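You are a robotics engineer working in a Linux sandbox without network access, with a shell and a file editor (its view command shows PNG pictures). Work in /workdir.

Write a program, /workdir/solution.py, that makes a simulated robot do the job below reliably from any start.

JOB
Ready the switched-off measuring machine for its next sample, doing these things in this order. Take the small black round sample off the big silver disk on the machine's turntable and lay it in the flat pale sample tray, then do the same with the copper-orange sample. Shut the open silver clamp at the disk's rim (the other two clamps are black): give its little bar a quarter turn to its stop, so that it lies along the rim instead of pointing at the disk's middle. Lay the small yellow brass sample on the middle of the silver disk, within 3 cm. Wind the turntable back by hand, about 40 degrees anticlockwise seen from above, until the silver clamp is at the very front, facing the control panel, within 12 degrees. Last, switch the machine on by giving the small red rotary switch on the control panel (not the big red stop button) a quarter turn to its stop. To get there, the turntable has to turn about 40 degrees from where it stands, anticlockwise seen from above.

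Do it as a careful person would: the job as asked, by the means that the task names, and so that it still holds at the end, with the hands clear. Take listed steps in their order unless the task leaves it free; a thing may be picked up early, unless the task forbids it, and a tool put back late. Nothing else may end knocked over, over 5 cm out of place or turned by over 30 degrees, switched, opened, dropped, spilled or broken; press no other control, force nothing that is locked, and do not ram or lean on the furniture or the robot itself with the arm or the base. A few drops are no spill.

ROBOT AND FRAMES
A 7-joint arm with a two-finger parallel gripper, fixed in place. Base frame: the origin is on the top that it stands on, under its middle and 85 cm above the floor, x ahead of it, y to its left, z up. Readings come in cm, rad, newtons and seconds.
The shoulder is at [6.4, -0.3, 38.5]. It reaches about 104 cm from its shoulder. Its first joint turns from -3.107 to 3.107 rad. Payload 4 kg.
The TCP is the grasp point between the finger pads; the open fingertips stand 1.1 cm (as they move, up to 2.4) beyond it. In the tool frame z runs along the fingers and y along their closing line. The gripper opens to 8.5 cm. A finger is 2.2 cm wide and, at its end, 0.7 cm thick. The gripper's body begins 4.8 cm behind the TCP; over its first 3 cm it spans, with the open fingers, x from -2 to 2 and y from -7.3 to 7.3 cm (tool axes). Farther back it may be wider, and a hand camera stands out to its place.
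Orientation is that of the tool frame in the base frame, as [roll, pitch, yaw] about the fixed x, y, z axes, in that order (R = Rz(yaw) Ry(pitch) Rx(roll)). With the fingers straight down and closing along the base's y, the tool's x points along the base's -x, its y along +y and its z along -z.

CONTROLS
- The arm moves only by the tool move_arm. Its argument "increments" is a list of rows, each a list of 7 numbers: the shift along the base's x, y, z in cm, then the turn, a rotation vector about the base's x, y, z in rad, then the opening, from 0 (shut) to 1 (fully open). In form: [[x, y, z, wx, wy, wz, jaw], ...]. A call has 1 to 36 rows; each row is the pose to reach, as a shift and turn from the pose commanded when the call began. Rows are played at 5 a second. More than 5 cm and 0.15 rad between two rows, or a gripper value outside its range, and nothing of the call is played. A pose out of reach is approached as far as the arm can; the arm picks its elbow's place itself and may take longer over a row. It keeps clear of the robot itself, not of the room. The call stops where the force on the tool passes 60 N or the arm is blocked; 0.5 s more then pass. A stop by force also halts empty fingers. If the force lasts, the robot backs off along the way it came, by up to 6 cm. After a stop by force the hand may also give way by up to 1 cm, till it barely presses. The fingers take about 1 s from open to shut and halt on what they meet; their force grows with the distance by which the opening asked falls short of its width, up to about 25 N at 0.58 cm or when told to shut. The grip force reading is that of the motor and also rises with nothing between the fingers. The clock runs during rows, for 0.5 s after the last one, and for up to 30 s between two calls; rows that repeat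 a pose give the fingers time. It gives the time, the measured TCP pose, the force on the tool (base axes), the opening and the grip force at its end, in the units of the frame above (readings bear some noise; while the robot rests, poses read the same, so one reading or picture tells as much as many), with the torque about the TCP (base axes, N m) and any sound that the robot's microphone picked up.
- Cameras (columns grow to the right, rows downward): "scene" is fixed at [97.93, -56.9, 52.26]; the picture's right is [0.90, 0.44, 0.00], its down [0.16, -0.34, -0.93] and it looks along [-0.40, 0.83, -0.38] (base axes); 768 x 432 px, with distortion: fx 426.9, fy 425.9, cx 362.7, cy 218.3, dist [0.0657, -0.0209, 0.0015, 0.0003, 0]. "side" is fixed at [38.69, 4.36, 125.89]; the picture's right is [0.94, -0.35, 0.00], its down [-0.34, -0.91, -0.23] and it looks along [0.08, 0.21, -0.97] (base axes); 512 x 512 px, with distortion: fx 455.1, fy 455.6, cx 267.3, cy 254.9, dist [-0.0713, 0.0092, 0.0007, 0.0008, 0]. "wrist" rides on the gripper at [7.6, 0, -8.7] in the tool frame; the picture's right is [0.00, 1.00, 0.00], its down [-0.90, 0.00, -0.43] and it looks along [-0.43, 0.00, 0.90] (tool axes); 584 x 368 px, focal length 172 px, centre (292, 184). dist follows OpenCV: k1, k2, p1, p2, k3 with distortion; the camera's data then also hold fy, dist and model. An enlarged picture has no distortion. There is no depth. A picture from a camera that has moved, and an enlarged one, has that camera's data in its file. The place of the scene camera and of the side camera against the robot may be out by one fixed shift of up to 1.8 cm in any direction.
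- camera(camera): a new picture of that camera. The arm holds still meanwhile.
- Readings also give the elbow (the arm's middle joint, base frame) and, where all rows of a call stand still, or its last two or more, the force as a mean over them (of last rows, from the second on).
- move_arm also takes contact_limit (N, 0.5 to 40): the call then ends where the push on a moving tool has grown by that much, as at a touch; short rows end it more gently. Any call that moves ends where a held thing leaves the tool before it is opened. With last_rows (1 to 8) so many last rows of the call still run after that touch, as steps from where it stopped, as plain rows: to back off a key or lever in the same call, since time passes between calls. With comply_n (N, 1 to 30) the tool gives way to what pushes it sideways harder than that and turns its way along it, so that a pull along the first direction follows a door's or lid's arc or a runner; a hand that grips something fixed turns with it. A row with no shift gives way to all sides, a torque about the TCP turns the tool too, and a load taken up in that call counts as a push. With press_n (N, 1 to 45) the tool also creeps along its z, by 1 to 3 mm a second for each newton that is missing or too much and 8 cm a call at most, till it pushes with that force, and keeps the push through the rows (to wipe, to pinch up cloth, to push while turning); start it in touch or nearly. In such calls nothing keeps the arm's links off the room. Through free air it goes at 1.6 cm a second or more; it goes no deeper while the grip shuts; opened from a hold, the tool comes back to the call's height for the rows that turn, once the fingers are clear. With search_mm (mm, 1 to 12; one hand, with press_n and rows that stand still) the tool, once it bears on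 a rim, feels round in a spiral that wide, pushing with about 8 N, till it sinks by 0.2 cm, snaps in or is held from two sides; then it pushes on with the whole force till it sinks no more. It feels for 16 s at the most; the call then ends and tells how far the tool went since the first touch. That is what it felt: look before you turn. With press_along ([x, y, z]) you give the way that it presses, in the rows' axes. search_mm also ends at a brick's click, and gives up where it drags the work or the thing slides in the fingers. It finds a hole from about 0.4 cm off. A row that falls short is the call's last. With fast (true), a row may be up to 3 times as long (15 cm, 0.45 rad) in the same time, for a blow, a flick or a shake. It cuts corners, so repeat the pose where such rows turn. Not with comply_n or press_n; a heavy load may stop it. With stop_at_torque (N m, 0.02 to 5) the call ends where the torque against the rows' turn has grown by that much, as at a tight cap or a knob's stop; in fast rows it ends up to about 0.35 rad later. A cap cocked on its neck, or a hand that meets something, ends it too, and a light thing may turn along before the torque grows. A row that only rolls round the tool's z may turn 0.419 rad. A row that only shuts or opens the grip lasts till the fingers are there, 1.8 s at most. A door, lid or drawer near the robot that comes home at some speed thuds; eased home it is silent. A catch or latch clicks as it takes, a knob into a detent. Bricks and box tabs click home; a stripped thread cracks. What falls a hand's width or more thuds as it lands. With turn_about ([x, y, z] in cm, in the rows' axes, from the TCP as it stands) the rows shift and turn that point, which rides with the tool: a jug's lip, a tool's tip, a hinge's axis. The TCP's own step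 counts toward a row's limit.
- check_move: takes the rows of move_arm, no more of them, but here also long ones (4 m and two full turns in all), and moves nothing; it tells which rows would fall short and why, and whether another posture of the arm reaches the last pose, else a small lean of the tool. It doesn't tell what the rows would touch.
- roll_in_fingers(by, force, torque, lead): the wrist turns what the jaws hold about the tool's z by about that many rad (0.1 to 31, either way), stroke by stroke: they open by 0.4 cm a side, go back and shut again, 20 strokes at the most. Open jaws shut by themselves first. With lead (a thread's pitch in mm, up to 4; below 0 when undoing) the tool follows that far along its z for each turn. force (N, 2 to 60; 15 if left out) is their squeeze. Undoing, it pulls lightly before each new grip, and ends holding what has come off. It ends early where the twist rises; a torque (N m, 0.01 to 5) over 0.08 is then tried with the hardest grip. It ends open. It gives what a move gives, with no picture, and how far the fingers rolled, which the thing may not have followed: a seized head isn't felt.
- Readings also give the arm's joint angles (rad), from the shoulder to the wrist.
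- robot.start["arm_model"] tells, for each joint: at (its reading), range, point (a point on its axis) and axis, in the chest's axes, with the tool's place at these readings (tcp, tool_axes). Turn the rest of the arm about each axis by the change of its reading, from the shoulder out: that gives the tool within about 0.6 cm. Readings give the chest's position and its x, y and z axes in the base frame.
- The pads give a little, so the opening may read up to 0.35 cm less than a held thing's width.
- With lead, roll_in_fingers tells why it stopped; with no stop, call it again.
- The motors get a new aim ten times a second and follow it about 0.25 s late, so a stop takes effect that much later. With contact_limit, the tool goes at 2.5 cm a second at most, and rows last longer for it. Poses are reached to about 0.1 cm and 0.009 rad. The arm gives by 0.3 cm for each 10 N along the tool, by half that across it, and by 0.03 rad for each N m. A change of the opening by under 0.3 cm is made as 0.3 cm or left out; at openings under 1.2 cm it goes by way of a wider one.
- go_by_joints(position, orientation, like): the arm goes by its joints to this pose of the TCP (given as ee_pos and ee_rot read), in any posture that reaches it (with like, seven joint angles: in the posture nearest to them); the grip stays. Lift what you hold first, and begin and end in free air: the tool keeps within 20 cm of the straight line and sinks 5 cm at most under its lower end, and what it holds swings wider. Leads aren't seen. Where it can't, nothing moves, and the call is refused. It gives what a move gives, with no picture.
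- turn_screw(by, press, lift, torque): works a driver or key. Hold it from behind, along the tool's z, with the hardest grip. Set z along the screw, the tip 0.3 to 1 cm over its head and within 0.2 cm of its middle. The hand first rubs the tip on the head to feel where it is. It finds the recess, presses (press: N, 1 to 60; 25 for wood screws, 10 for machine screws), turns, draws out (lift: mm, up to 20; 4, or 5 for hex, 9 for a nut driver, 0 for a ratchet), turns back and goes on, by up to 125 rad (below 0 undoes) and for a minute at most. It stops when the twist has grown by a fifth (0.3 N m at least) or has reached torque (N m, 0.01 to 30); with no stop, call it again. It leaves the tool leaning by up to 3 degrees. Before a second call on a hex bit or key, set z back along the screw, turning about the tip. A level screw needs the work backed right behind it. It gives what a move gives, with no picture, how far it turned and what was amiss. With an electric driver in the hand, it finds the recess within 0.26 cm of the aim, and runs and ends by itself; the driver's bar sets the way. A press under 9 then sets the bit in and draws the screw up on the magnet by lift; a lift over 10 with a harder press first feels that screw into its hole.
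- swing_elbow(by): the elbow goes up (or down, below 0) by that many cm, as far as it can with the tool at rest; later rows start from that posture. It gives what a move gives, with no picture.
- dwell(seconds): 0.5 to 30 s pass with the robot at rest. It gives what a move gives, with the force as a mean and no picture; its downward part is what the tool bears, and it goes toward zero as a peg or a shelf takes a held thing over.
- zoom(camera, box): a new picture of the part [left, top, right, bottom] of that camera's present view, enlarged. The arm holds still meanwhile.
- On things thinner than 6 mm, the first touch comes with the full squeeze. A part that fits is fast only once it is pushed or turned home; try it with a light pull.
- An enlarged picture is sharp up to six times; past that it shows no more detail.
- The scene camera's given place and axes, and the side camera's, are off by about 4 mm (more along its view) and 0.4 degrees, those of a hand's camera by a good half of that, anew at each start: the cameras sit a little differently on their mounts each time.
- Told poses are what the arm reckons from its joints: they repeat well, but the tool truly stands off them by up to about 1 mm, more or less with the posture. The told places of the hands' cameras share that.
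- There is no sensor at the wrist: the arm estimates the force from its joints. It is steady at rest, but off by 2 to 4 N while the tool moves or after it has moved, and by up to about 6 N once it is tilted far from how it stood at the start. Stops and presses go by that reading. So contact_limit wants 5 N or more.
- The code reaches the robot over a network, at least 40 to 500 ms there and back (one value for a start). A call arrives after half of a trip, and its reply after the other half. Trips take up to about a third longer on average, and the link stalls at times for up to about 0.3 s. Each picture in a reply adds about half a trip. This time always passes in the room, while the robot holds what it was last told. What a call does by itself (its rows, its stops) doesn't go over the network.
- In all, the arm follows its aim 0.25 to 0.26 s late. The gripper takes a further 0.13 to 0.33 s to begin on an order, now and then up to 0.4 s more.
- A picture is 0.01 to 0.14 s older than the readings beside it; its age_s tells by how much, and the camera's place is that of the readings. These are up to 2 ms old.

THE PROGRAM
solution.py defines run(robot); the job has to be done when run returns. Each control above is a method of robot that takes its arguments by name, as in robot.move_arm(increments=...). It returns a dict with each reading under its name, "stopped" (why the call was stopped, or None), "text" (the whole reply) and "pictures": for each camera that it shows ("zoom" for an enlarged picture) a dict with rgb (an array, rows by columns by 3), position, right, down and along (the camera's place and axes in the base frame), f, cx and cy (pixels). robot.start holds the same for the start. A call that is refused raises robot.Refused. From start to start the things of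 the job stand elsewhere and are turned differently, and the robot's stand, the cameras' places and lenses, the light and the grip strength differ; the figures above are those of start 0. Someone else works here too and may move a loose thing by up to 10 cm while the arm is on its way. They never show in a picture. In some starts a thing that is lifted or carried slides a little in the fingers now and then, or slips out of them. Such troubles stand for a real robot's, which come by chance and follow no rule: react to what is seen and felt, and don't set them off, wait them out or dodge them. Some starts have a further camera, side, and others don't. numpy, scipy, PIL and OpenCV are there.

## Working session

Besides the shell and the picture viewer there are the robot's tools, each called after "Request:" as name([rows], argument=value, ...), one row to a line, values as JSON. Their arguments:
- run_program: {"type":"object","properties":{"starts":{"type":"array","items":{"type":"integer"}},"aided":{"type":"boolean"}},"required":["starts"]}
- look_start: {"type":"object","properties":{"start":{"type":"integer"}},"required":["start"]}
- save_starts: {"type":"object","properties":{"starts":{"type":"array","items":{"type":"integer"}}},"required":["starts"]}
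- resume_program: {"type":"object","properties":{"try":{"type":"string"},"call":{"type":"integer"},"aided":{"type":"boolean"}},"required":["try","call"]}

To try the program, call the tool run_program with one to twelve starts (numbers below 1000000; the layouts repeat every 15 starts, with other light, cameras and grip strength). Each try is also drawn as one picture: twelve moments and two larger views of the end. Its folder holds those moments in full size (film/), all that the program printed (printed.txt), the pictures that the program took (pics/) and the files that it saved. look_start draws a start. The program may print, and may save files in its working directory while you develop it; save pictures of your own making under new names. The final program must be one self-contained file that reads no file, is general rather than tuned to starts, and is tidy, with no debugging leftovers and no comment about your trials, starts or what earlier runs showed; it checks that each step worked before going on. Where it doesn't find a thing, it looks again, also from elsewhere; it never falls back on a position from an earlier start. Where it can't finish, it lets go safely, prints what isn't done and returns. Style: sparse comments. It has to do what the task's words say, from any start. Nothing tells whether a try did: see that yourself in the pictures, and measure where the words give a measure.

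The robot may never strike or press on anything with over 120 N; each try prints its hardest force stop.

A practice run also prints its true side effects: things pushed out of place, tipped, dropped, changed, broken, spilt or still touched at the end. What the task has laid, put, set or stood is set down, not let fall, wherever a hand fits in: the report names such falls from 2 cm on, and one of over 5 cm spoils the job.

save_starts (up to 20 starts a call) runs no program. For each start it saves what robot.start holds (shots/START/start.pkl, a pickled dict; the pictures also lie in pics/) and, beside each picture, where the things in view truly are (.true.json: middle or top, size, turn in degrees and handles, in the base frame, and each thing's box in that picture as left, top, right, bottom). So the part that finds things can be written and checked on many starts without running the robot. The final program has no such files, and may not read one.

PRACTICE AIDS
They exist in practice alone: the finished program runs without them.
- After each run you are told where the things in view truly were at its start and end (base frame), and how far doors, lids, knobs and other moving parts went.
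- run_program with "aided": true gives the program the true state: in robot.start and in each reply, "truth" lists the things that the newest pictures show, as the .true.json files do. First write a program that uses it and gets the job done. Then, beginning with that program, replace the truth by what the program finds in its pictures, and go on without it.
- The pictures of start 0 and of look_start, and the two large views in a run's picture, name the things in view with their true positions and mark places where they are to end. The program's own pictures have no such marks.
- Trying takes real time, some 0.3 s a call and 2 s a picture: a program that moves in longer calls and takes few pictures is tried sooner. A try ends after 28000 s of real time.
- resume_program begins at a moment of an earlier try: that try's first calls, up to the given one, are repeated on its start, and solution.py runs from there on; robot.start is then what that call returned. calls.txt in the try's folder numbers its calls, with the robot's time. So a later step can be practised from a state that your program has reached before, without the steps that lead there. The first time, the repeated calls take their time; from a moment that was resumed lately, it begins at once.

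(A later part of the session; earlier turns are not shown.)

```bash
cd /workdir && sed -n 1,420p solution.py
```

```text
"""Readies the measuring machine for its next sample.

Lengths are in cm and angles in degrees. Work is done in the machine's frame: the origin is under
the turntable's middle at bench height, x runs along the control panel and y away from it.
A pose is (x, y, z, heading, tilt): the fingers lean by tilt from straight down towards heading,
and their closing line stays level.
"""
import contextlib
import copy
import itertools

import cv2
import numpy as np
from scipy import ndimage
from scipy.optimize import least_squares, minimize
from scipy.spatial.transform import Rotation

FULL_OPEN, FOLDED_SPAN = 8.52, 24.5
CAMERA_MOUNT = np.array([7.6, 0, -8.7])
SAMPLE_RADIUS = 2.0
THICKNESS = {"black": 1.4, "copper": 1.0, "brass": 1.2}
DISK_TOP, DISK_RADIUS = 14.8, 15.1
TRAY_HALF, TRAY_FLOOR, TRAY_RIM = np.array([10.0, 6.75]), 0.25, 0.9
RING_TOP, RING_RADIUS = 13.1, 19.4
STAGE_TOP, DISPLAY_TOP, PANEL_TOP = 9.1, 6.2, 3.0
CLAMP_RADIUS, BAR_TOP, LUG_WIDTH = 16.15, 15.5, 2.3
CLAMP_SPACING = (0, 123.5, 240.5)
SWITCH, BLADE_TOP, SWITCH_ON = np.array([-22.3, -34.3]), 5.3, 45.0
FRONT = -90.0
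HIT = 100.0  # the cost of a route that touches something
ROUND, SURELY_ROUND = 0.33, 0.57  # scores of a sample's outline

COLOURS = {"red": (356, 16, 0.42), "yellow": (44, 16, 0.35), "green": (145, 28, 0.25), "blue": (217, 22, 0.28),
           "copper": (18, 10, 0.4), "brass": (45, 15, 0.4)}  # hue, its spread, least saturation
COLOURED_CONTROLS = [("blue", (6.6, -43.2, 3.6)), ("green", (16.6, -43.2, 3.6)), ("yellow", (21.6, -43.2, 3.6)),
                     ("red", (21.0, -35.3, 5.8)), ("red", (-22.3, -34.3, 4.2))]

GRASP_OPENING, NARROW_OPENING = 5.8, 5.0
TILTS_FOR_TRAY, TILTS_FOR_DISK = (50, 42, 60), (42, 34, 50, 60)
ANY_TILT = (50, 54, 58, 62, 66, 46, 42, 34, 22, 10)
# Ways out of a grasp: straight up, then back and up.
EXITS = [(2.5, 6, 6), (1.3, 9, 3), (0.6, 9, 1.5), (0.6, 14, 2), (0.6, 17, 1), (7, 2, 10)]
GATE = (0, -22, 22, 70, 35)
CROSSING = np.array([(-3, -20, 19), (-5, -28, 12.5), (0, -37, 9), (7, -50, 7.5)])

# A pose of the hand, the middle of what it looks at, and how far around that.
DISK_VIEWS = [(pose, (0, 0, 15), 17) for pose in
              ((0, -20, 27, 90, 35), (5, -21, 24, 100, 45), (-5, -21, 24, 75, 48), (0, -15, 22, 90, 52))]
STAGE_VIEWS = [((0, -32, 26, 80, 25), (0, -20, 9), 26), ((-4, -38, 19, 80, 12), (-4, -30, 3), 14)]
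BENCH_VIEWS = [((8, -55, 25, 5, 20), (22, -55, 0), 24), ((28, -55, 24, 5, 35), (44, -55, 0), 24),
               ((28, -42, 24, 20, 25), (42, -44, 0), 22), ((28, -64, 24, -5, 25), (42, -62, 0), 22),
               ((0, -54, 26, 70, 25), (0, -50, 0), 30)]
PANEL_VIEWS = [((0, -44, 22, 80, 25), (0, -39, 3), 28), ((12, -53, 13, 70, 45), (14, -41, 3), 11),
               ((9, -45, 14, 0, 15), (14, -41, 3), 11), ((8, -55, 25, 5, 20), (16, -43, 3), 14)]


def box(x0, x1, y0, y1, z0, z1, berth=1.0):
    """An obstacle: middle, half sizes, corner radius, turn, heights, and the room it is given."""
    return [(x0 + x1) / 2, (y0 + y1) / 2, (x1 - x0) / 2, (y1 - y0) / 2, 0, 0, z0, z1, berth]


def post(xy, radius, z0, z1, berth=0.4):
    return [xy[0], xy[1], 0, 0, radius, 0, z0, z1, berth]


WORKPLACE = [
    box(-99, 99, -72, -31, -9, 0, 0.1),                # bench
    box(-29.5, 26.5, -46.4, -32, 0, PANEL_TOP, 0.4),   # control panel
    box(-8.1, 1.7, -45.9, -39.4, 0, 3.8, 0.4),         # its keys
    box(5.4, 22.9, -44.4, -42, 0, 3.8, 0.4),
    box(-15, 15.5, -38.5, -32.3, 0, 4.1, 0.6),         # sloping display
    box(-15, 15.5, -36.4, -32.3, 0, 5.1, 0.6),
    box(-15, 15.5, -34.4, -32.3, 0, DISPLAY_TOP, 0.6),
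    post((21.3, -35.3), 2.5, 0, 7.2, 1.0),             # stop button
    post((-22.6, -41.3), 1.5, 0, 5.4),                 # dials
    post((-13.0, -41.3), 1.5, 0, 5.4),
    post(SWITCH, 1.5, 0, BLADE_TOP),
    box(-36, 22, -32, -25, 0, 2.45, 0.1),              # ledge
    box(-36, 22, -25, 25, 0, STAGE_TOP, 0.1),          # stage
    box(-14, 14, -27, -25, 0, STAGE_TOP, 0.1),
    box(-33, -19, -13, 9, 0, 13),                      # belt pulleys
    post((0, 0), RING_RADIUS, 0, RING_TOP, 0.1),
    post((0, 0), DISK_RADIUS, 0, DISK_TOP, 0.1),
    box(-15.2, -8.9, -3.8, 2.5, 25.1, 31),             # probe
    box(-9, -7.8, -1.6, -0.8, 25.7, 27.8, 0.6),
    post((-12.3, -0.2), 3.3, 30, 47, 1.0),
    box(-26, -15, -1.5, 12, 26.8, 43),                 # its bracket
    box(-42, -22, 7, 16, 26.8, 50),
    box(-42, -11, 2, 14, 46, 85),                      # its carriage
    box(-13, -4.5, 0.5, 8, 38.5, 62, 0.6),             # its leads
    box(8.4, 12, -2.7, 5, 23.8, 35),                   # sensor head
    box(11.3, 32, -4.4, 15, 23.9, 42),
    box(5, 13, -3.2, 4, 34.5, 43, 0.6),                # its leads
    box(7, 36, 0.5, 15, 42, 85),                       # its carriage
    box(-60, 70, 13, 40, 40, 62),                      # gantry
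    box(-70, -38, -20, 8, 0, 52),                      # air hoses
    box(52.5, 66, -40, -31.5, 0, 28),                  # spray bottle
    post((80, -53), 15.5, 0, 8, 1.0),                  # spare disk
]


class Failure(Exception):
    """A step can't be finished."""


def unit(angle):
    angle = np.radians(angle)
    return np.stack([np.cos(angle), np.sin(angle)], -1)


def bearing(vector):
    return np.degrees(np.arctan2(vector[..., 1], vector[..., 0]))


def wrap(angle, period=360):
    return (angle + period / 2) % period - period / 2


def about_z(angle):
    return Rotation.from_euler("z", angle, degrees=True).as_matrix()


def tool_axes(pose):
    """The tool's x, y and z as columns, for one pose or many."""
    pose = np.asarray(pose, float)
    ch, sh = np.moveaxis(unit(pose[..., 3]), -1, 0)
    ct, st = np.moveaxis(unit(pose[..., 4]), -1, 0)
    return np.stack([np.stack([ch * ct, sh, ch * st], -1),
                     np.stack([sh * ct, -ch, sh * st], -1),
                     np.stack([st, 0 * st, -ct], -1)], -2)


def fingertip(width):
    """How far the fingertips stand beyond the TCP at this opening."""
    return np.sqrt(5.715 ** 2 - (width / 2 - 0.6) ** 2) - 3.3


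def pinch_pose(xy, z, heading, tilt, width):
    """The pose that brings the lowest edge of the fingertips to this place."""
    pose = np.array([*xy, z, heading, tilt], float)
    pose[:3] -= tool_axes(pose) @ [-1.1 * np.clip(tilt / 20, -1, 1), 0, fingertip(width)]
    return pose


def shifted(pose, back=0.0, up=0.0):
    return pose + [*(-back * unit(pose[3])), up, 0, 0]


def hand_spheres(width):
    """The hand as spheres (x, y, z, radius) in the tool frame."""
    half, tip = width / 2, fingertip(width)
    spheres = [(0, 0, z, 3.9) for z in (-12.5, -15, -18, -21, -24)] + [(0, 0, -27, 4.6), (0, 0, -31, 5.6)]
    spheres += [(8.3, 0, -10.2, 2.0), (5.6, 0, -11.6, 1.0)]
    for side in (-1, 1):
        spheres += [(0, 2.2 * side, -7, 2.3), (0, 1.2 * side, -10.5, 3.2)]
        spheres += [(6.2, y * side, -15.5, 1.9) for y in (1, 3.2)]
        spheres += [(-4.6, 0.8 * side, z, 1.2) for z in (-9.1, -11.3)]
        knuckle, joint = np.array([5.2 + 0.13 * width, -8.4]), np.array([half + 2.1, tip - 4.9])
        for x in (-1, 1):
            spheres += [(1.05 * x, y * side, z, 1.0) for y, z in np.linspace(knuckle, joint, 4)]
            spheres += [(0.75 * x, (half + 0.35) * side, tip - z, 0.35) for z in (0.35, 1.0)]
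            spheres += [(0.5 * x, (half + 0.7) * side, tip - z, 0.65) for z in (1.2, 2.4, 3.6)]
    return np.array(spheres)


def gaps(points, obstacles):
    """Distances from points (..., 3) to each obstacle (last axis)."""
    x, y, half_x, half_y, radius, turn, z0, z1, _ = np.asarray(obstacles, np.float32).T
    points = points.astype(np.float32)
    cos, sin = unit(turn).T
    dx, dy, z = points[..., :1] - x, points[..., 1:2] - y, points[..., 2:]
    a, b = np.abs(dx * cos + dy * sin) - half_x, np.abs(dy * cos - dx * sin) - half_y

    def corner(u, v):
        return np.sqrt(np.maximum(u, 0) ** 2 + np.maximum(v, 0) ** 2) + np.minimum(np.maximum(u, v), 0)

    return corner(corner(a, b) - radius, np.maximum(z0 - z, z - z1))


class Frame:
    """Where the machine stands in the robot's base frame."""

    def __init__(self, x=0.0, y=0.0, yaw=0.0):
        self.place = (x, y, yaw)
        self.origin, self.axes = np.array([x, y, 0.0]), about_z(yaw)

    def from_base(self, points):
        return (np.asarray(points) - self.origin) @ self.axes

    def to_base(self, points):
        return np.asarray(points) @ self.axes.T + self.origin

    def then(self, inner):
        return Frame(*self.to_base(inner.origin)[:2], self.place[2] + inner.place[2])


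class Chain:
    """The arm's kinematics in the base frame, for many postures at once."""

    def __init__(self, start):
        model, chest = start["arm_model"], np.array(start["chest position"])
        self.rest, self.limits = np.array(model["at"]), np.array(model["range"]).T
        self.points, self.tcp = model["point"] + chest, model["tcp"] + chest
        self.axes, self.tool = np.array(model["axis"]), np.array(model["tool_axes"]).T
        links = np.linalg.norm(np.diff([*self.points[1::2], self.tcp], axis=0), axis=1)
        self.reach, self.hand_length = links[0] + links[1], links[2]

    def forward(self, joints):
        turn, shift = np.tile(np.eye(3), (len(joints), 1, 1)), np.zeros((len(joints), 3))
        points, axes = [], []
        for point, axis, angle in zip(self.points, self.axes, (joints - self.rest).T):
            points.append(turn @ point + shift)
            axes.append(turn @ axis)
            turn = turn @ Rotation.from_rotvec(angle[:, None] * axis).as_matrix()
            shift = points[-1] - turn @ point
        return turn @ self.tcp + shift, turn @ self.tool, np.stack(points, 1), np.stack(axes, 1)

    def follow(self, joints, places, turns, rounds=2):
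        """Moves the joints as little as possible towards the poses, as the arm's controller does."""
        for left in range(rounds, -1, -1):
            tcp, tool, points, axes = self.forward(joints)
            twist = Rotation.from_matrix(turns @ tool.transpose(0, 2, 1)).as_rotvec()
            error = np.hstack([(places - tcp) / 100, twist])
            if not left:
                return joints, points, np.abs(error).max(1)
            jacobian = np.concatenate([np.cross(axes, tcp[:, None] - points) / 100, axes], 2)
            normal = jacobian.transpose(0, 2, 1) @ jacobian + 1e-4 * np.eye(6)
            step = (jacobian @ np.linalg.solve(normal, error[..., None]))[..., 0]
            joints = np.clip(joints + step / np.maximum(1, np.abs(step).max(1, keepdims=True) / 0.4), *self.limits)

    def room(self, joints):
        return np.minimum(joints - self.limits[0], self.limits[1] - joints).min(1)


def along(routes, step=2.5, turn=7.0):
    """Poses at short steps along routes (..., waypoints, 5), without the first."""
    legs = []
    for a, b in itertools.pairwise(np.moveaxis(np.asarray(routes, float), -2, 0)):
        change = b - a
        size = max(np.linalg.norm(change[..., :3], axis=-1).max() / step,
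                   np.linalg.norm(change[..., 3:], axis=-1).max() / turn)
        if size > 0 or not legs:
            legs.append(np.linspace(a, b, int(size) + 2)[1:])
    return np.concatenate(legs)


def crowding(points, radii, obstacles):
    """A cost for spheres (..., n, 3) coming near the obstacles; it passes HIT where they touch."""
    clearance = (gaps(points, obstacles) - radii[:, None].astype(np.float32)).min(-2)
    berth = np.array(obstacles)[:, -1]
    return (np.exp(-clearance.clip(0) / berth) + HIT * (clearance < 0) * (1 - clearance)).sum(-1)


def hand_crowding(poses, width, obstacles, loaded=False):
    spheres = hand_spheres(width)
    axes = tool_axes(poses)
    points, radii = poses[..., None, :3] + spheres[:, :3] @ np.swapaxes(axes, -1, -2), spheres[:, 3]
    if loaded:
        middle = poses[..., :3] + axes @ [-1.1, 0, fingertip(2 * SAMPLE_RADIUS)]
        rim = np.column_stack([(SAMPLE_RADIUS - 0.4) * unit(np.arange(0, 360, 36)), np.full(10, 0.45)])
        points, radii = np.concatenate([points, middle[..., None, :] + rim], -2), np.append(radii, [0.4] * 10)
    return crowding(points, radii, obstacles)


class Hand:
    """Moves the arm in the machine's frame, rehearsing routes against the obstacles first."""

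    def __init__(self, robot):
        self.robot, self.state = robot, robot.start
        self.chain, self.frame = Chain(robot.start), Frame()
        self.opening = FULL_OPEN

    @property
    def width(self):
        return self.state["grip_width"]

    @property
    def loaded(self):
        return self.opening == 0 and self.width > 0.6

    @property
    def joints(self):
        return np.array(self.state["joint angles"])

    @property
    def turn(self):
        return Rotation.from_euler("xyz", self.state["ee_rot"]).as_matrix()

    @property
    def pose(self):
        place, axes = self.frame.from_base(self.state["ee_pos"]), self.frame.axes.T @ self.turn
        roughly = self.outward(place) + np.degrees(self.joints[6]) / 2
        heading = roughly + wrap(bearing(axes[:, 1]) + 90 - roughly)
        return np.array([*place, heading, np.degrees(np.arctan2(axes[:2, 2] @ unit(heading), -axes[2, 2]))])

    def outward(self, place):
        """The heading that points from the shoulder to this place."""
        return bearing(np.asarray(place)[..., :2] - self.frame.from_base(self.chain.points[0])[:2])

    def in_base(self, poses):
        return self.frame.to_base(poses[..., :3]), self.frame.axes @ tool_axes(poses)

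    def move(self, *route, step=4.0, turn=7.5, rest=0, aim=None, **options):
        """Goes straight through the poses; tells why it was stopped, if it was.

        An arm that pushes lags behind the pose it was last given, which then has to be passed as aim.
        """
        poses = along([self.pose if aim is None else aim, *route], step, turn)
        poses = np.vstack([poses, np.tile(poses[-1], (rest, 1))])
        for part in np.array_split(poses, -(-len(poses) // 36)):
            here, facing = (self.state["ee_pos"], self.turn) if aim is None else self.in_base(aim)
            places, turns = self.in_base(part)
            rows = np.column_stack([places - here, Rotation.from_matrix(turns @ facing.T).as_rotvec(),
                                    np.full(len(part), self.opening / FULL_OPEN)])
            self.state = self.robot.move_arm(increments=rows.tolist(), **options)
            if stopped := self.state["stopped"]:
                if self.loaded and abs(self.width - 2 * SAMPLE_RADIUS) > 0.2:
                    self.grip(0)  # shows whether anything is still between the fingers
                return stopped
        return None

    def grip(self, opening):
        self.opening = opening
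        self.state = self.robot.move_arm(increments=[[0, 0, 0, 0, 0, 0, opening / FULL_OPEN]] * 3)
        return self.width

    def arm_cost(self, routes, obstacles):
        """What the routes cost the arm: nearness to obstacles and to joint limits, and poses out of reach."""
        joints, cost = np.tile(self.joints, (len(routes), 1)), np.zeros(len(routes))
        share = np.linspace(0, 1, 7)[:, None]
        for poses in along(routes, 4.0, 9.0):
            joints, points, error = self.chain.follow(joints, *self.in_base(poses), rounds=3)
            elbow, wrist = points[:, None, 3], points[:, None, 5]
            forearm = self.frame.from_base(elbow + share * (wrist - elbow))
            strain = np.exp(-self.chain.room(joints) / 0.12) + np.exp((0.3 - np.abs(joints[:, 3])) / 0.12)
            strain += np.exp((30 - elbow[:, 0, 2]) / 10) + HIT * (error > 0.01)
            cost = np.maximum(cost, crowding(forearm, np.full(7, 5.5), obstacles) + strain)
        return cost

    def wrist(self, poses):
        return poses[..., :3] - self.chain.hand_length * tool_axes(poses)[..., 2]

    def choose(self, routes, obstacles, width, loaded, bias):
        """The best of the routes, which all begin at the present pose, or None if none is free."""
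        routes = np.asarray(routes, float)
        span = np.linalg.norm(self.frame.to_base(self.wrist(routes[:, -1])) - self.chain.points[1], axis=1)
        strain = np.maximum(span - self.chain.reach + 2, (FOLDED_SPAN - span) / 2 + 1)
        cost = bias + np.exp(strain.clip(max=9)) + hand_crowding(routes[:, -1], width, obstacles, loaded)
        short = np.argsort(cost)[:150]
        crowded = np.array([hand_crowding(poses, width, obstacles, loaded) for poses in along(routes[short], 2.0)])
        at_first = hand_crowding(routes[0, 0], width, obstacles, loaded)
        crowded = np.maximum(crowded - at_first * (at_first > HIT), 0)
        cost = cost[short] + crowded.max(0) + crowded.mean(0) + self.arm_cost(routes[short], obstacles)
        return routes[short[cost.argmin()]] if cost.min() < HIT else None

    def travel(self, goals, obstacles):
        """Goes by a free route to one of the poses, the first for choice; tells whether it got there."""
        here, routes, costs = self.pose, [], []
        for rank, goal in enumerate(np.reshape(goals, (-1, 5)).astype(float)):
            for back, up, away, above in itertools.product((0, 6, 14), (0, 4, 10), (0, 8), (0, 8)):
                routes.append([here, shifted(here, back, up), shifted(goal, away, above), goal])
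                costs.append(0.1 * rank + 0.01 * (back + up + away + above))
        route = self.choose(routes, obstacles, self.width, self.loaded, np.array(costs))
        return route is not None and not self.move(*route[1:], rest=1)

    def swing_to(self, pose):
        """Goes to the pose by the joints, ending with the elbow up; tells whether that was possible."""
        joints = self.upright(np.asarray(pose, float))
        place, turn = self.in_base(np.asarray(pose, float))
        try:
            self.state = self.robot.go_by_joints(position=place.tolist(), like=joints.tolist(),
                                                 orientation=Rotation.from_matrix(turn).as_euler("xyz").tolist())
        except self.robot.Refused:
            return False
        return not self.state["stopped"]

    def upright(self, pose):
        """The joint angles for the pose with the elbow up and the forearm least twisted."""
        outward = self.outward(self.wrist(pose))
        joints = np.radians([[wrap(outward + self.frame.place[2]), 35, 0, 100, 0, 45 - pose[4], pose[3] - outward]])
        for _ in range(20):
            joints[:, 2] /= 2
            if abs(joints[0, 4]) > 1.9:
                joints[:, 4:] = wrap(joints[:, 4:] * [1, -1, 1] + [np.pi, 0, np.pi], 2 * np.pi)
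            joints = self.chain.follow(joints, *self.in_base(pose[None]))[0]
        return joints[0]

    def untwist(self, slack=0.5):
        """Undoes the drift of the elbow and the wrist that straight moves leave."""
        drift = np.abs(self.upright(self.pose) - self.joints)
        if (drift[2] > slack or drift.max() > 3 * slack) and not self.swing_to(self.pose):
            self.state = self.robot.swing_elbow(by=20)


def has_colour(rgb, colour):
    hsv = cv2.cvtColor(np.float32(rgb).reshape(-1, 1, 3), cv2.COLOR_RGB2HSV).reshape(np.shape(rgb))
    hue, spread, saturation = COLOURS[colour]
    return (np.abs(wrap(hsv[..., 0] - hue)) < spread) & (hsv[..., 1] > saturation)


def circle(radius, count=90):
    """An outline is two rows of complex numbers: its points and their normals."""
    normals = np.exp(2j * np.pi * np.arange(count) / count)
    return np.array([radius * normals, normals])


def rectangle(half_x, half_y, step, middle=0.0):
    sides = []
    for normal, across, length in ((1, half_x, half_y), (1j, half_y, half_x)):
        points = normal * (across + 1j * np.arange(step / 2 - length, length, step))
        sides += [[middle + sign * points, np.full(len(points), normal)] for sign in (-1, 1)]
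    return np.hstack(sides)


SAMPLE_OUTLINE = circle(SAMPLE_RADIUS - 0.03)
TRAY_OUTLINE = np.hstack([rectangle(*(TRAY_HALF - inset), 0.15) for inset in (0, 0.3)])
BAR_OUTLINE = np.hstack([rectangle(1.9, 0.46, 0.05), circle(0.21, 80)])
BLADE_OUTLINE = np.hstack([rectangle(1.38, 0.42, 0.05), rectangle(0.45, 0.085, 0.02, middle=0.9)])
CORNER_OUTLINE = np.hstack([[way * np.arange(0.3, 3, 0.1), np.full(27, 1j * way)] for way in (1, -1j)])
PANEL_MARKS = [(circle(1.13), (x, -43.2, 3.7)) for x in (6.63, 11.63, 16.63, 21.63)]
```

```bash
cd /workdir && sed -n 420,800p solution.py
```

```text
PANEL_MARKS = [(circle(1.13), (x, -43.2, 3.7)) for x in (6.63, 11.63, 16.63, 21.63)]
PANEL_MARKS += [(circle(2.7), (20.95, -35.27, 3.1)), (CORNER_OUTLINE, (-29.3, -32.2, 3.1))]


class View:
    """A picture, and its camera as it stands in the machine's frame."""

    def __init__(self, picture, frame):
        self.place = frame.from_base(picture["position"])
        self.axes = frame.axes.T @ np.transpose([picture[axis] for axis in ("right", "down", "along")])
        self.focus = np.array([picture["f"], picture.get("fy", picture["f"])])
        self.middle = np.array([picture["cx"], picture["cy"]]) - 0.5
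        self.distortion = np.array(picture.get("dist", np.zeros(5)), float)
        rgb = np.float32(picture["rgb"]) + 4
        level = rgb.mean(2, keepdims=True)
        self.rgb = rgb / np.median((rgb / level)[level[..., 0] >= np.median(level)], axis=0)
        self.clear = np.ones(rgb.shape[:2], np.uint8)

    def moved(self, place, axes):
        view = copy.copy(self)
        view.place, view.axes = place, axes
        return view

    def corrected(self, error):
        """The view with its camera shifted and turned in its own axes."""
        turn = Rotation.from_rotvec(error[3:], degrees=True).as_matrix()
        return self.moved(self.place + self.axes @ error[:3], self.axes @ turn)

    def hide(self, middles, radii):
        rows, columns = self.clear.shape
        rays = self.rays(np.dstack(np.meshgrid(np.arange(1.5, columns, 4), np.arange(1.5, rows, 4))))
        rays /= np.linalg.norm(rays, axis=1, keepdims=True)
        towards = middles - self.place
        clear = (rays @ towards.T < np.sqrt((towards ** 2).sum(1) - radii ** 2)).all(1)
        self.clear = cv2.resize(np.uint8(clear).reshape(-1, len(np.arange(1.5, columns, 4))), (columns, rows))

    def project(self, points):
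        seen = (np.asarray(points, float) - self.place) @ self.axes
        x, y = np.moveaxis(seen[..., :2] / seen[..., 2:].clip(0.1), -1, 0).clip(-3, 3)
        k1, k2, p1, p2, _ = self.distortion
        square = (x * x + y * y).clip(max=2)
        radial = 1 + k1 * square + k2 * square ** 2 + 2 * (p1 * y + p2 * x)
        return np.stack([x * radial + p2 * square, y * radial + p1 * square], -1) * self.focus + self.middle

    def rays(self, pixels):
        flat = (np.reshape(pixels, (-1, 1, 2)) - self.middle) / self.focus
        flat = cv2.undistortPoints(flat, np.eye(3), self.distortion)[:, 0]
        return np.column_stack([flat, np.ones(len(flat))]) @ self.axes.T

    def on_level(self, pixels, z):
        rays = self.rays(pixels)
        return self.place + rays * ((z - self.place[2]) / rays[:, 2].clip(max=-1e-3))[:, None]

    def patches(self, colour, z):
        """Places of the patches of this colour that would be the size of a key at height z."""
        mask = has_colour(cv2.GaussianBlur(self.rgb, (0, 0), 0.6), colour)
        _, _, stats, middles = cv2.connectedComponentsWithStats(np.uint8(mask))
        places, pixels = self.on_level(middles, z), stats[:, cv2.CC_STAT_AREA]
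        area = pixels * ((places - self.place) @ self.axes[:, 2] / self.focus[0]) ** 2
        return places[(pixels > 3) & (area > 0.5) & (area < 40), :2]


class Plan:
    """One level as a view shows it, drawn from above at scale pixels to the cm.

    Edges are kept as complex numbers with twice the edge's angle, and of length 1 where distinct.
    A crisp plan leaves out soft shadows, and faint edges beside strong ones.
    """

    def __init__(self, view, middle, half, z, scale, crisp=False):
        steps = np.arange(-round(half * scale), round(half * scale) + 1) / scale
        self.xy, self.scale = np.dstack(np.meshgrid(steps, steps)) + middle[:2], scale
        pixels = np.float32(view.project(np.dstack([self.xy, np.full(self.xy.shape[:2], z)])))
        self.seen = cv2.remap(view.clear, pixels, None, cv2.INTER_NEAREST, borderValue=0) > 0

        def typical(values):
            return np.median(values[self.seen]) if self.seen.any() else 1.0

        blur = max(0.5, 0.4 * typical(np.hypot(*np.gradient(pixels[..., 0]))))
        self.rgb = cv2.remap(cv2.GaussianBlur(view.rgb, (0, 0), blur), pixels, None, cv2.INTER_LINEAR,
                             borderMode=cv2.BORDER_REPLICATE)
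        soft = cv2.GaussianBlur(np.sqrt(self.rgb), (0, 0), 0.7)
        if crisp:
            soft -= cv2.GaussianBlur(soft, (0, 0), 2)
        edges = ((cv2.Scharr(soft, -1, 1, 0) + 1j * cv2.Scharr(soft, -1, 0, 1)) ** 2).sum(2)
        strength = np.abs(edges)
        nearby, grain = ndimage.maximum_filter(strength, 7 if crisp else 3), (5 if crisp else 2) * typical(strength)
        self.edges = self.seen * edges / (nearby + grain + 0.1)

    def scores(self, outline, turn=0.0):
        """How well the outline, turned so, lies on edges at every place: 1 at best."""
        points, normals = outline * np.exp(1j * np.radians(turn))
        size = int(np.abs(points).max() * self.scale) + 4
        cells = tuple(np.rint(size + self.scale * part).astype(int) for part in (points.imag, points.real))

        def total(image, weights):
            kernel = np.zeros((2 * size + 1, 2 * size + 1), np.float32)
            np.add.at(kernel, cells, weights / len(points))
            kernel = cv2.GaussianBlur(kernel, (0, 0), 0.7)
            return cv2.filter2D(np.float32(image), -1, kernel, borderType=cv2.BORDER_CONSTANT)

        fit = total(self.edges.real, (normals ** 2).real) + total(self.edges.imag, (normals ** 2).imag)
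        return fit / total(self.seen, 1).clip(0.7)

    def score(self, outline, place):
        points, normals = outline * np.exp(1j * np.radians(place[2]))
        cells = (points + complex(*(place[:2] - self.xy[0, 0]))) * self.scale
        edges, seen = (ndimage.map_coordinates(image, [cells.imag, cells.real], order=1)
                       for image in (self.edges, self.seen))
        return (edges / normals ** 2).real.mean() / max(seen.mean(), 0.7)

    def refine(self, outline, place):
        """The best (x, y, turn) near this one, and its score."""
        steps = np.array([1, 1, 57 / np.abs(outline[0]).max()]) / self.scale
        options = {"initial_simplex": place + np.vstack([np.zeros(3), np.diag(steps)]), "xatol": 0.02, "fatol": 1e-3}
        best = minimize(lambda trial: -self.score(outline, trial), place, method="Nelder-Mead", options=options)
        return best.x, -best.fun

    def rounds(self):
        """The places of sample-sized round tops that are in full view."""
        scores = self.scores(SAMPLE_OUTLINE)
        peaks = (scores == ndimage.maximum_filter(scores, 4 * self.scale + 1)) & (scores > 0.8 * ROUND)
        peaks &= ndimage.uniform_filter(np.float32(self.seen), 4 * self.scale + 1, mode="constant") > 0.85
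        found = [self.refine(SAMPLE_OUTLINE, [*xy, 0]) for xy in self.xy[peaks]]
        return [place[:2] for place, score in found if score > ROUND]

    def colours(self, xy, inner, outer):
        """The colours in a ring about a place, from dark to bright."""
        distance = np.linalg.norm(self.xy - xy, axis=2)
        rgb = self.rgb[(distance >= inner) & (distance < outer) & self.seen]
        return rgb[rgb.sum(1).argsort()] if len(rgb) else np.ones((1, 3))

    def brightness(self, xy, inner, outer, quantile=0.5):
        return np.quantile(self.colours(xy, inner, outer).mean(1), quantile)

    def roughness(self, xy, radius):
        """How far the brightness about a place departs from an even slope, as a share of it."""
        inside = (np.linalg.norm(self.xy - xy, axis=2) < radius) & self.seen
        values, terms = self.rgb[inside].mean(1), np.insert(self.xy[inside] - xy, 2, 1, axis=1)
        return np.std(values - terms @ np.linalg.lstsq(terms, values, rcond=None)[0]) / values.mean()

    def kind_at(self, xy):
        """Which sample a round top is by its colour, if any. The disk is nearly as dark as the black one."""
        colours = self.colours(xy, 0, 1.6)
        unblinded = np.median(colours[:len(colours) // 3 + 1], axis=0)
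        for kind in ("copper", "brass"):
            if has_colour(unblinded, kind):
                return kind
        darkness, quantile = (1.0, 0.5) if np.linalg.norm(xy) < DISK_RADIUS else (0.55, 0.75)
        dark = self.brightness(xy, 0, 1.6) < darkness * self.brightness(xy, 3, 4.4, quantile)
        return "black" if dark and unblinded[0] < 1.05 * unblinded[2] and self.roughness(xy, 1.5) < 0.11 else None


def search(view, outline, middle, reach, turns, scale, crisp=False):
    """The (x, y, turn) within reach of a place, and at its height, where the outline fits best, and its score."""
    plan = Plan(view, middle, reach + np.abs(outline[0]).max() + 0.3, middle[2], scale, crisp)
    near = np.linalg.norm(plan.xy - middle[:2], axis=2) <= reach
    scores = np.array([plan.scores(outline, turn)[near] for turn in turns])
    turn, cell = np.unravel_index(scores.argmax(), scores.shape)
    return plan.refine(outline, [*plan.xy[near][cell], turns[turn]])


def match_panel(view):
    """Where the machine stands in the view's frame, by the pattern of the panel's coloured controls."""
    marks = np.array([place for _, place in COLOURED_CONTROLS])
    seen = [view.patches(colour, place[2]) for colour, place in COLOURED_CONTROLS]
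    best, best_cost = None, 1.6
    for i, j in itertools.combinations(range(len(marks)), 2):
        span = (marks[j] - marks[i])[:2]
        for a, b in itertools.product(seen[i], seen[j]):
            if abs(np.linalg.norm(b - a) / np.linalg.norm(span) - 1) > 0.2:
                continue
            turn = bearing(b - a) - bearing(span)
            guess = (marks @ about_z(turn).T)[:, :2]
            origin = (a + b - guess[i] - guess[j]) / 2
            misses = [np.linalg.norm(spots - at - origin, axis=1).min(initial=2.5) for spots, at in zip(seen, guess)]
            cost = np.square(np.divide(misses, 2.5)).sum()
            if cost < best_cost:
                best, best_cost = Frame(*origin, turn), cost
    return best


def match_round(view, spot, thickness):
    """The round top within 1 cm of a spot: the spot under it, and its score."""
    place, score = search(view, SAMPLE_OUTLINE, spot + [0, 0, thickness], 1.0, [0], 12)
    return np.array([*place[:2], spot[2]]), score


def match_tray(view, middle, reach):
    """The tray's (x, y, turn), if its rim shows on all four sides."""
    rough, _ = search(view, TRAY_OUTLINE, [*middle[:2], TRAY_RIM], reach, range(0, 180, 3), 4, crisp=True)
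    place, _ = search(view, TRAY_OUTLINE, [*rough[:2], TRAY_RIM], 1.0, rough[2] + np.arange(-2, 2.1), 10, crisp=True)
    plan = Plan(view, place, 13, TRAY_RIM, 10, crisp=True)
    side = np.rint(np.angle(TRAY_OUTLINE[0].real / TRAY_HALF[0] + 1j * TRAY_OUTLINE[0].imag / TRAY_HALF[1], True) / 90)
    return place if all(plan.score(TRAY_OUTLINE[:, side % 4 == k], place) > 0.2 for k in range(4)) else None


def match_clamp(view, angle):
    """The silver clamp's pivot near this bearing, and how far its bar is from lying along the rim."""
    place, score = search(view, BAR_OUTLINE, [*(CLAMP_RADIUS * unit(angle)), BAR_TOP], 4.5, range(0, 180, 6), 16)
    plan, pivot = Plan(view, place, 3, BAR_TOP, 16), place[:2]
    silver = plan.brightness(pivot, 0.35, 0.45) > max(1.5 * plan.brightness(pivot, 0, 0.12),
                                                      0.6 * plan.brightness(pivot, 2, 3))
    if score > 0.33 and silver and abs(np.linalg.norm(pivot) - CLAMP_RADIUS) < 0.8:
        return pivot, wrap(place[2] - bearing(pivot) - 135, 180) + 45
    return None


def match_switch(view):
    """The red switch's pivot, and how far it has yet to turn."""
    place, score = search(view, BLADE_OUTLINE, [*SWITCH, BLADE_TOP], 1.2, SWITCH_ON + np.arange(170, 281, 5), 25)
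    colours = Plan(view, place, 1, BLADE_TOP, 16).colours(place[:2], 0, 0.3)
    if score > 0.33 and has_colour(np.median(colours, axis=0), "red"):
        return place[:2], place[2] - SWITCH_ON - 180
    return None


class Eye:
    """Takes pictures in the machine's frame."""

    def __init__(self, robot, hand):
        self.robot, self.hand = robot, hand
        self.first = View(robot.start["pictures"]["wrist"], Frame())
        self.mount = (self.first.place - robot.start["ee_pos"]) @ hand.turn, hand.turn.T @ self.first.axes
        self.mount_error = np.zeros(6)

    def overviews(self):
        """Pictures of the whole scene: those from the start, then enlarged parts."""
        pictures = self.robot.start["pictures"]
        cameras = [camera for camera in ("wrist", "side", "scene") if camera in pictures]
        for camera in cameras:
            yield View(pictures[camera], Frame())
        for camera, i, j in itertools.product(cameras[::-1], (0, 1), (1, 0)):
            rows, columns = np.shape(pictures[camera]["rgb"])[:2]
            box = [i * columns // 3, j * rows // 3, (i + 2) * columns // 3, (j + 2) * rows // 3]
            yield View(self.robot.zoom(camera=camera, box=box)["pictures"]["zoom"], Frame())

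    def look(self, middle=None, half=0.0):
        """A picture from the hand camera, enlarged about a place if one is given, with the hand blanked out."""
        hand = self.hand
        tcp, axes = hand.pose[:3], hand.frame.axes.T @ hand.turn
        size = np.array(self.first.clear.shape[::-1])
        low, high = np.zeros(2), size
        if middle is not None:
            rim = middle + np.column_stack([half * unit(np.arange(0, 360, 15)), np.zeros(24)])
            pixels = self.first.moved(tcp + axes @ self.mount[0], axes @ self.mount[1]).project(rim)
            low, high = pixels.min(0).clip(0, size - 60), pixels.max(0).clip(60, size)
        reply = self.robot.zoom(camera="wrist", box=[int(edge) for edge in (*low, *high)])
        view = View(reply["pictures"]["zoom"], hand.frame).corrected(self.mount_error)
        spheres = hand_spheres(hand.width)
        if hand.loaded:
            spheres = np.vstack([spheres, [-1.1, 0, fingertip(hand.width), SAMPLE_RADIUS + 0.4]])
        spheres = spheres[spheres[:, 2] > -9]
        view.hide(tcp + spheres[:, :3] @ axes.T, spheres[:, 3] + 0.4)
        return view

    def calibrate(self, views):
        """Fits the machine's frame and the hand camera's mounting to the panel's marks; tells whether they fit."""
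        sightings = []
        for view, (outline, mark) in itertools.product(views, PANEL_MARKS):
            place, score = search(view, outline, mark, 1.2, [0], 14)
            if score > 0.45:
                sightings.append((view, view.project([*place[:2], mark[2]]), mark))

        def misfit(values):
            frame, error = Frame(*values[:3]), values[3:]
            misses = [(frame.from_base(view.corrected(error).on_level(pixel, mark[2])[0]) - mark)[:2] / 0.08
                      for view, pixel, mark in sightings]
            return np.concatenate([*misses, error / [0.17, 0.17, 0.3, 0.2, 0.2, 0.2], values[:3] / [1, 1, 0.7]])

        if len(sightings) < 6:
            return False
        fit = least_squares(misfit, np.zeros(9), loss="soft_l1")
        if np.median(np.abs(fit.fun)) > 2:
            return False
        self.hand.frame, self.mount_error = self.hand.frame.then(Frame(*fit.x[:3])), fit.x[3:]
        return True


class Scene:
    """What has been seen so far, in the machine's frame."""

    def __init__(self):
        self.clamp = FRONT - 40
        self.tray = None
        self.strangers = []  # the other things in the tray, in the tray's frame
        self.samples = {}    # (x, y, height of what it lies on)

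    def others(self):
        return list(self.tray.to_base(np.reshape(self.strangers, (-1, 3)))) if self.tray else []

    def obstacles(self, without=None):
        things = [post(CLAMP_RADIUS * unit(self.clamp + turn), 2.1, 0, BAR_TOP + 0.2, 0.3) for turn in CLAMP_SPACING]
        if self.tray:
            things.append([*self.tray.origin[:2], *TRAY_HALF, 0, self.tray.place[2], 0, TRAY_FLOOR, 0.1])
            for side in (*np.eye(2), *-np.eye(2)):
                middle = self.tray.to_base([*(side * (TRAY_HALF - 0.2)), 0])
                things.append([*middle[:2], *np.where(side, 0.2, TRAY_HALF), 0, self.tray.place[2], 0, TRAY_RIM, 0.35])
        spots = self.others() + [spot for kind, spot in self.samples.items() if kind != without]
        return WORKPLACE + things + [post(spot, SAMPLE_RADIUS, 0, spot[2] + 1.3) for spot in spots]

    def floor_at(self, xy, without):
        """The height that a sample would lie at there; far below the bench where there is no room for it."""
        obstacles = np.array(self.obstacles(without))
        below = gaps(np.array([*xy, 0]), obstacles) <= 0
        return obstacles[below, 7].max(initial=-99)

    def free_spots(self, spots, without):
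        higher = [thing for thing in self.obstacles(without) if thing[7] > spots[0, 2] + 0.1]
        return spots[gaps(spots + [0, 0, 0.1], higher).min(1) > SAMPLE_RADIUS + 0.4]

    def in_tray(self, spot, margin):
        return self.tray is not None and np.all(np.abs(self.tray.from_base(spot)[:2]) < TRAY_HALF - margin)

    def sightings(self, view, middle, half):
        """What looks like a sample in this part of the view, as (weight, kind, spot), the surest first."""
        found = []
        lookalikes = [post(at, 2.0, 0, 1) for at in self.others()]
        lookalikes += [post(at, 3.3, 0, 1) for colour, at in COLOURED_CONTROLS if colour == "red"]
        for level in (DISK_TOP, STAGE_TOP) if middle[1] > -30 else (0, PANEL_TOP, DISPLAY_TOP):
            plan = Plan(view, middle, half, level + 1.2, 10)
            for xy in plan.rounds():
                kind = plan.kind_at(xy)
                floor = self.floor_at(xy, kind)
                if kind and abs(floor - level) < 1.8 and gaps(np.array([*xy, 0.5]), lookalikes).min() > 0:
                    top = view.on_level(view.project([*xy, level + 1.2]), floor + THICKNESS[kind])[0]
                    spot, score = match_round(view, np.array([*top[:2], floor]), THICKNESS[kind])
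                    found.append(((score - ROUND) / (SURELY_ROUND - ROUND), kind, spot))
        return sorted(found, key=lambda sighting: -sighting[0])

    def note_coloured(self, sightings):
        self.samples.update({kind: spot for weight, kind, spot in sightings[::-1] if kind != "black" and weight > 1})

    def note_tray(self, view, middle, reach):
        """Notes the tray and whatever else lies in it; tells whether it was seen."""
        place = match_tray(view, middle, reach)
        if place is None:
            return False
        before = self.tray.place[2] if self.tray else 0
        self.tray = Frame(*place[:2], before + wrap(place[2] - before, 180))
        for xy in Plan(view, place, 12, TRAY_FLOOR + 1.1, 10).rounds():
            spot, known = np.array([*xy, TRAY_FLOOR]), self.others() + list(self.samples.values())
            if self.in_tray(spot, SAMPLE_RADIUS) and all(np.linalg.norm(spot - other) > 2.5 for other in known):
                self.strangers.append(self.tray.from_base(spot))
        return True


class Job:
    """The steps of the job."""

    def __init__(self, robot):
        self.hand = Hand(robot)
        self.eye = Eye(robot, self.hand)
        self.scene = Scene()
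        self.located = False

    def go(self, goals):
        """Moves through free air to one of the poses, unless a held sample slips out on the way."""
        hand, obstacles = self.hand, self.scene.obstacles()
        for _ in range(3):
            loaded, before = hand.loaded, hand.state
            if hand.travel(goals, obstacles) or loaded != hand.loaded:
                return
            if hand.state is not before:
                hand.move(shifted(hand.pose, 2, 1), contact_limit=15)
            elif hand.travel([shifted(hand.pose, back, 8) for back in (0, 8, -8)], obstacles):
                hand.untwist(slack=0.1)
        raise Failure("the way is blocked")

    def go_and_face(self, place, distance, side=0):
        """Brings the hand camera to where it sees a place on the bench past the fingers."""
        hand, goals = self.hand, []
        loaded = hand.loaded
        for tilt, turn in itertools.product((30, 20, 40, 10, 0), (0, 25, -25)):
            pose = np.array([*place, hand.outward(place) + side + turn, tilt], float)
            pose[:3] -= tool_axes(pose) @ (CAMERA_MOUNT + distance * np.array([-0.14, 0, 0.99]))
            goals.append(pose)
        if hand.pose[1] > GATE[1] + 3:
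            self.go(GATE)
        if hand.loaded == loaded:
            self.go(goals)
```

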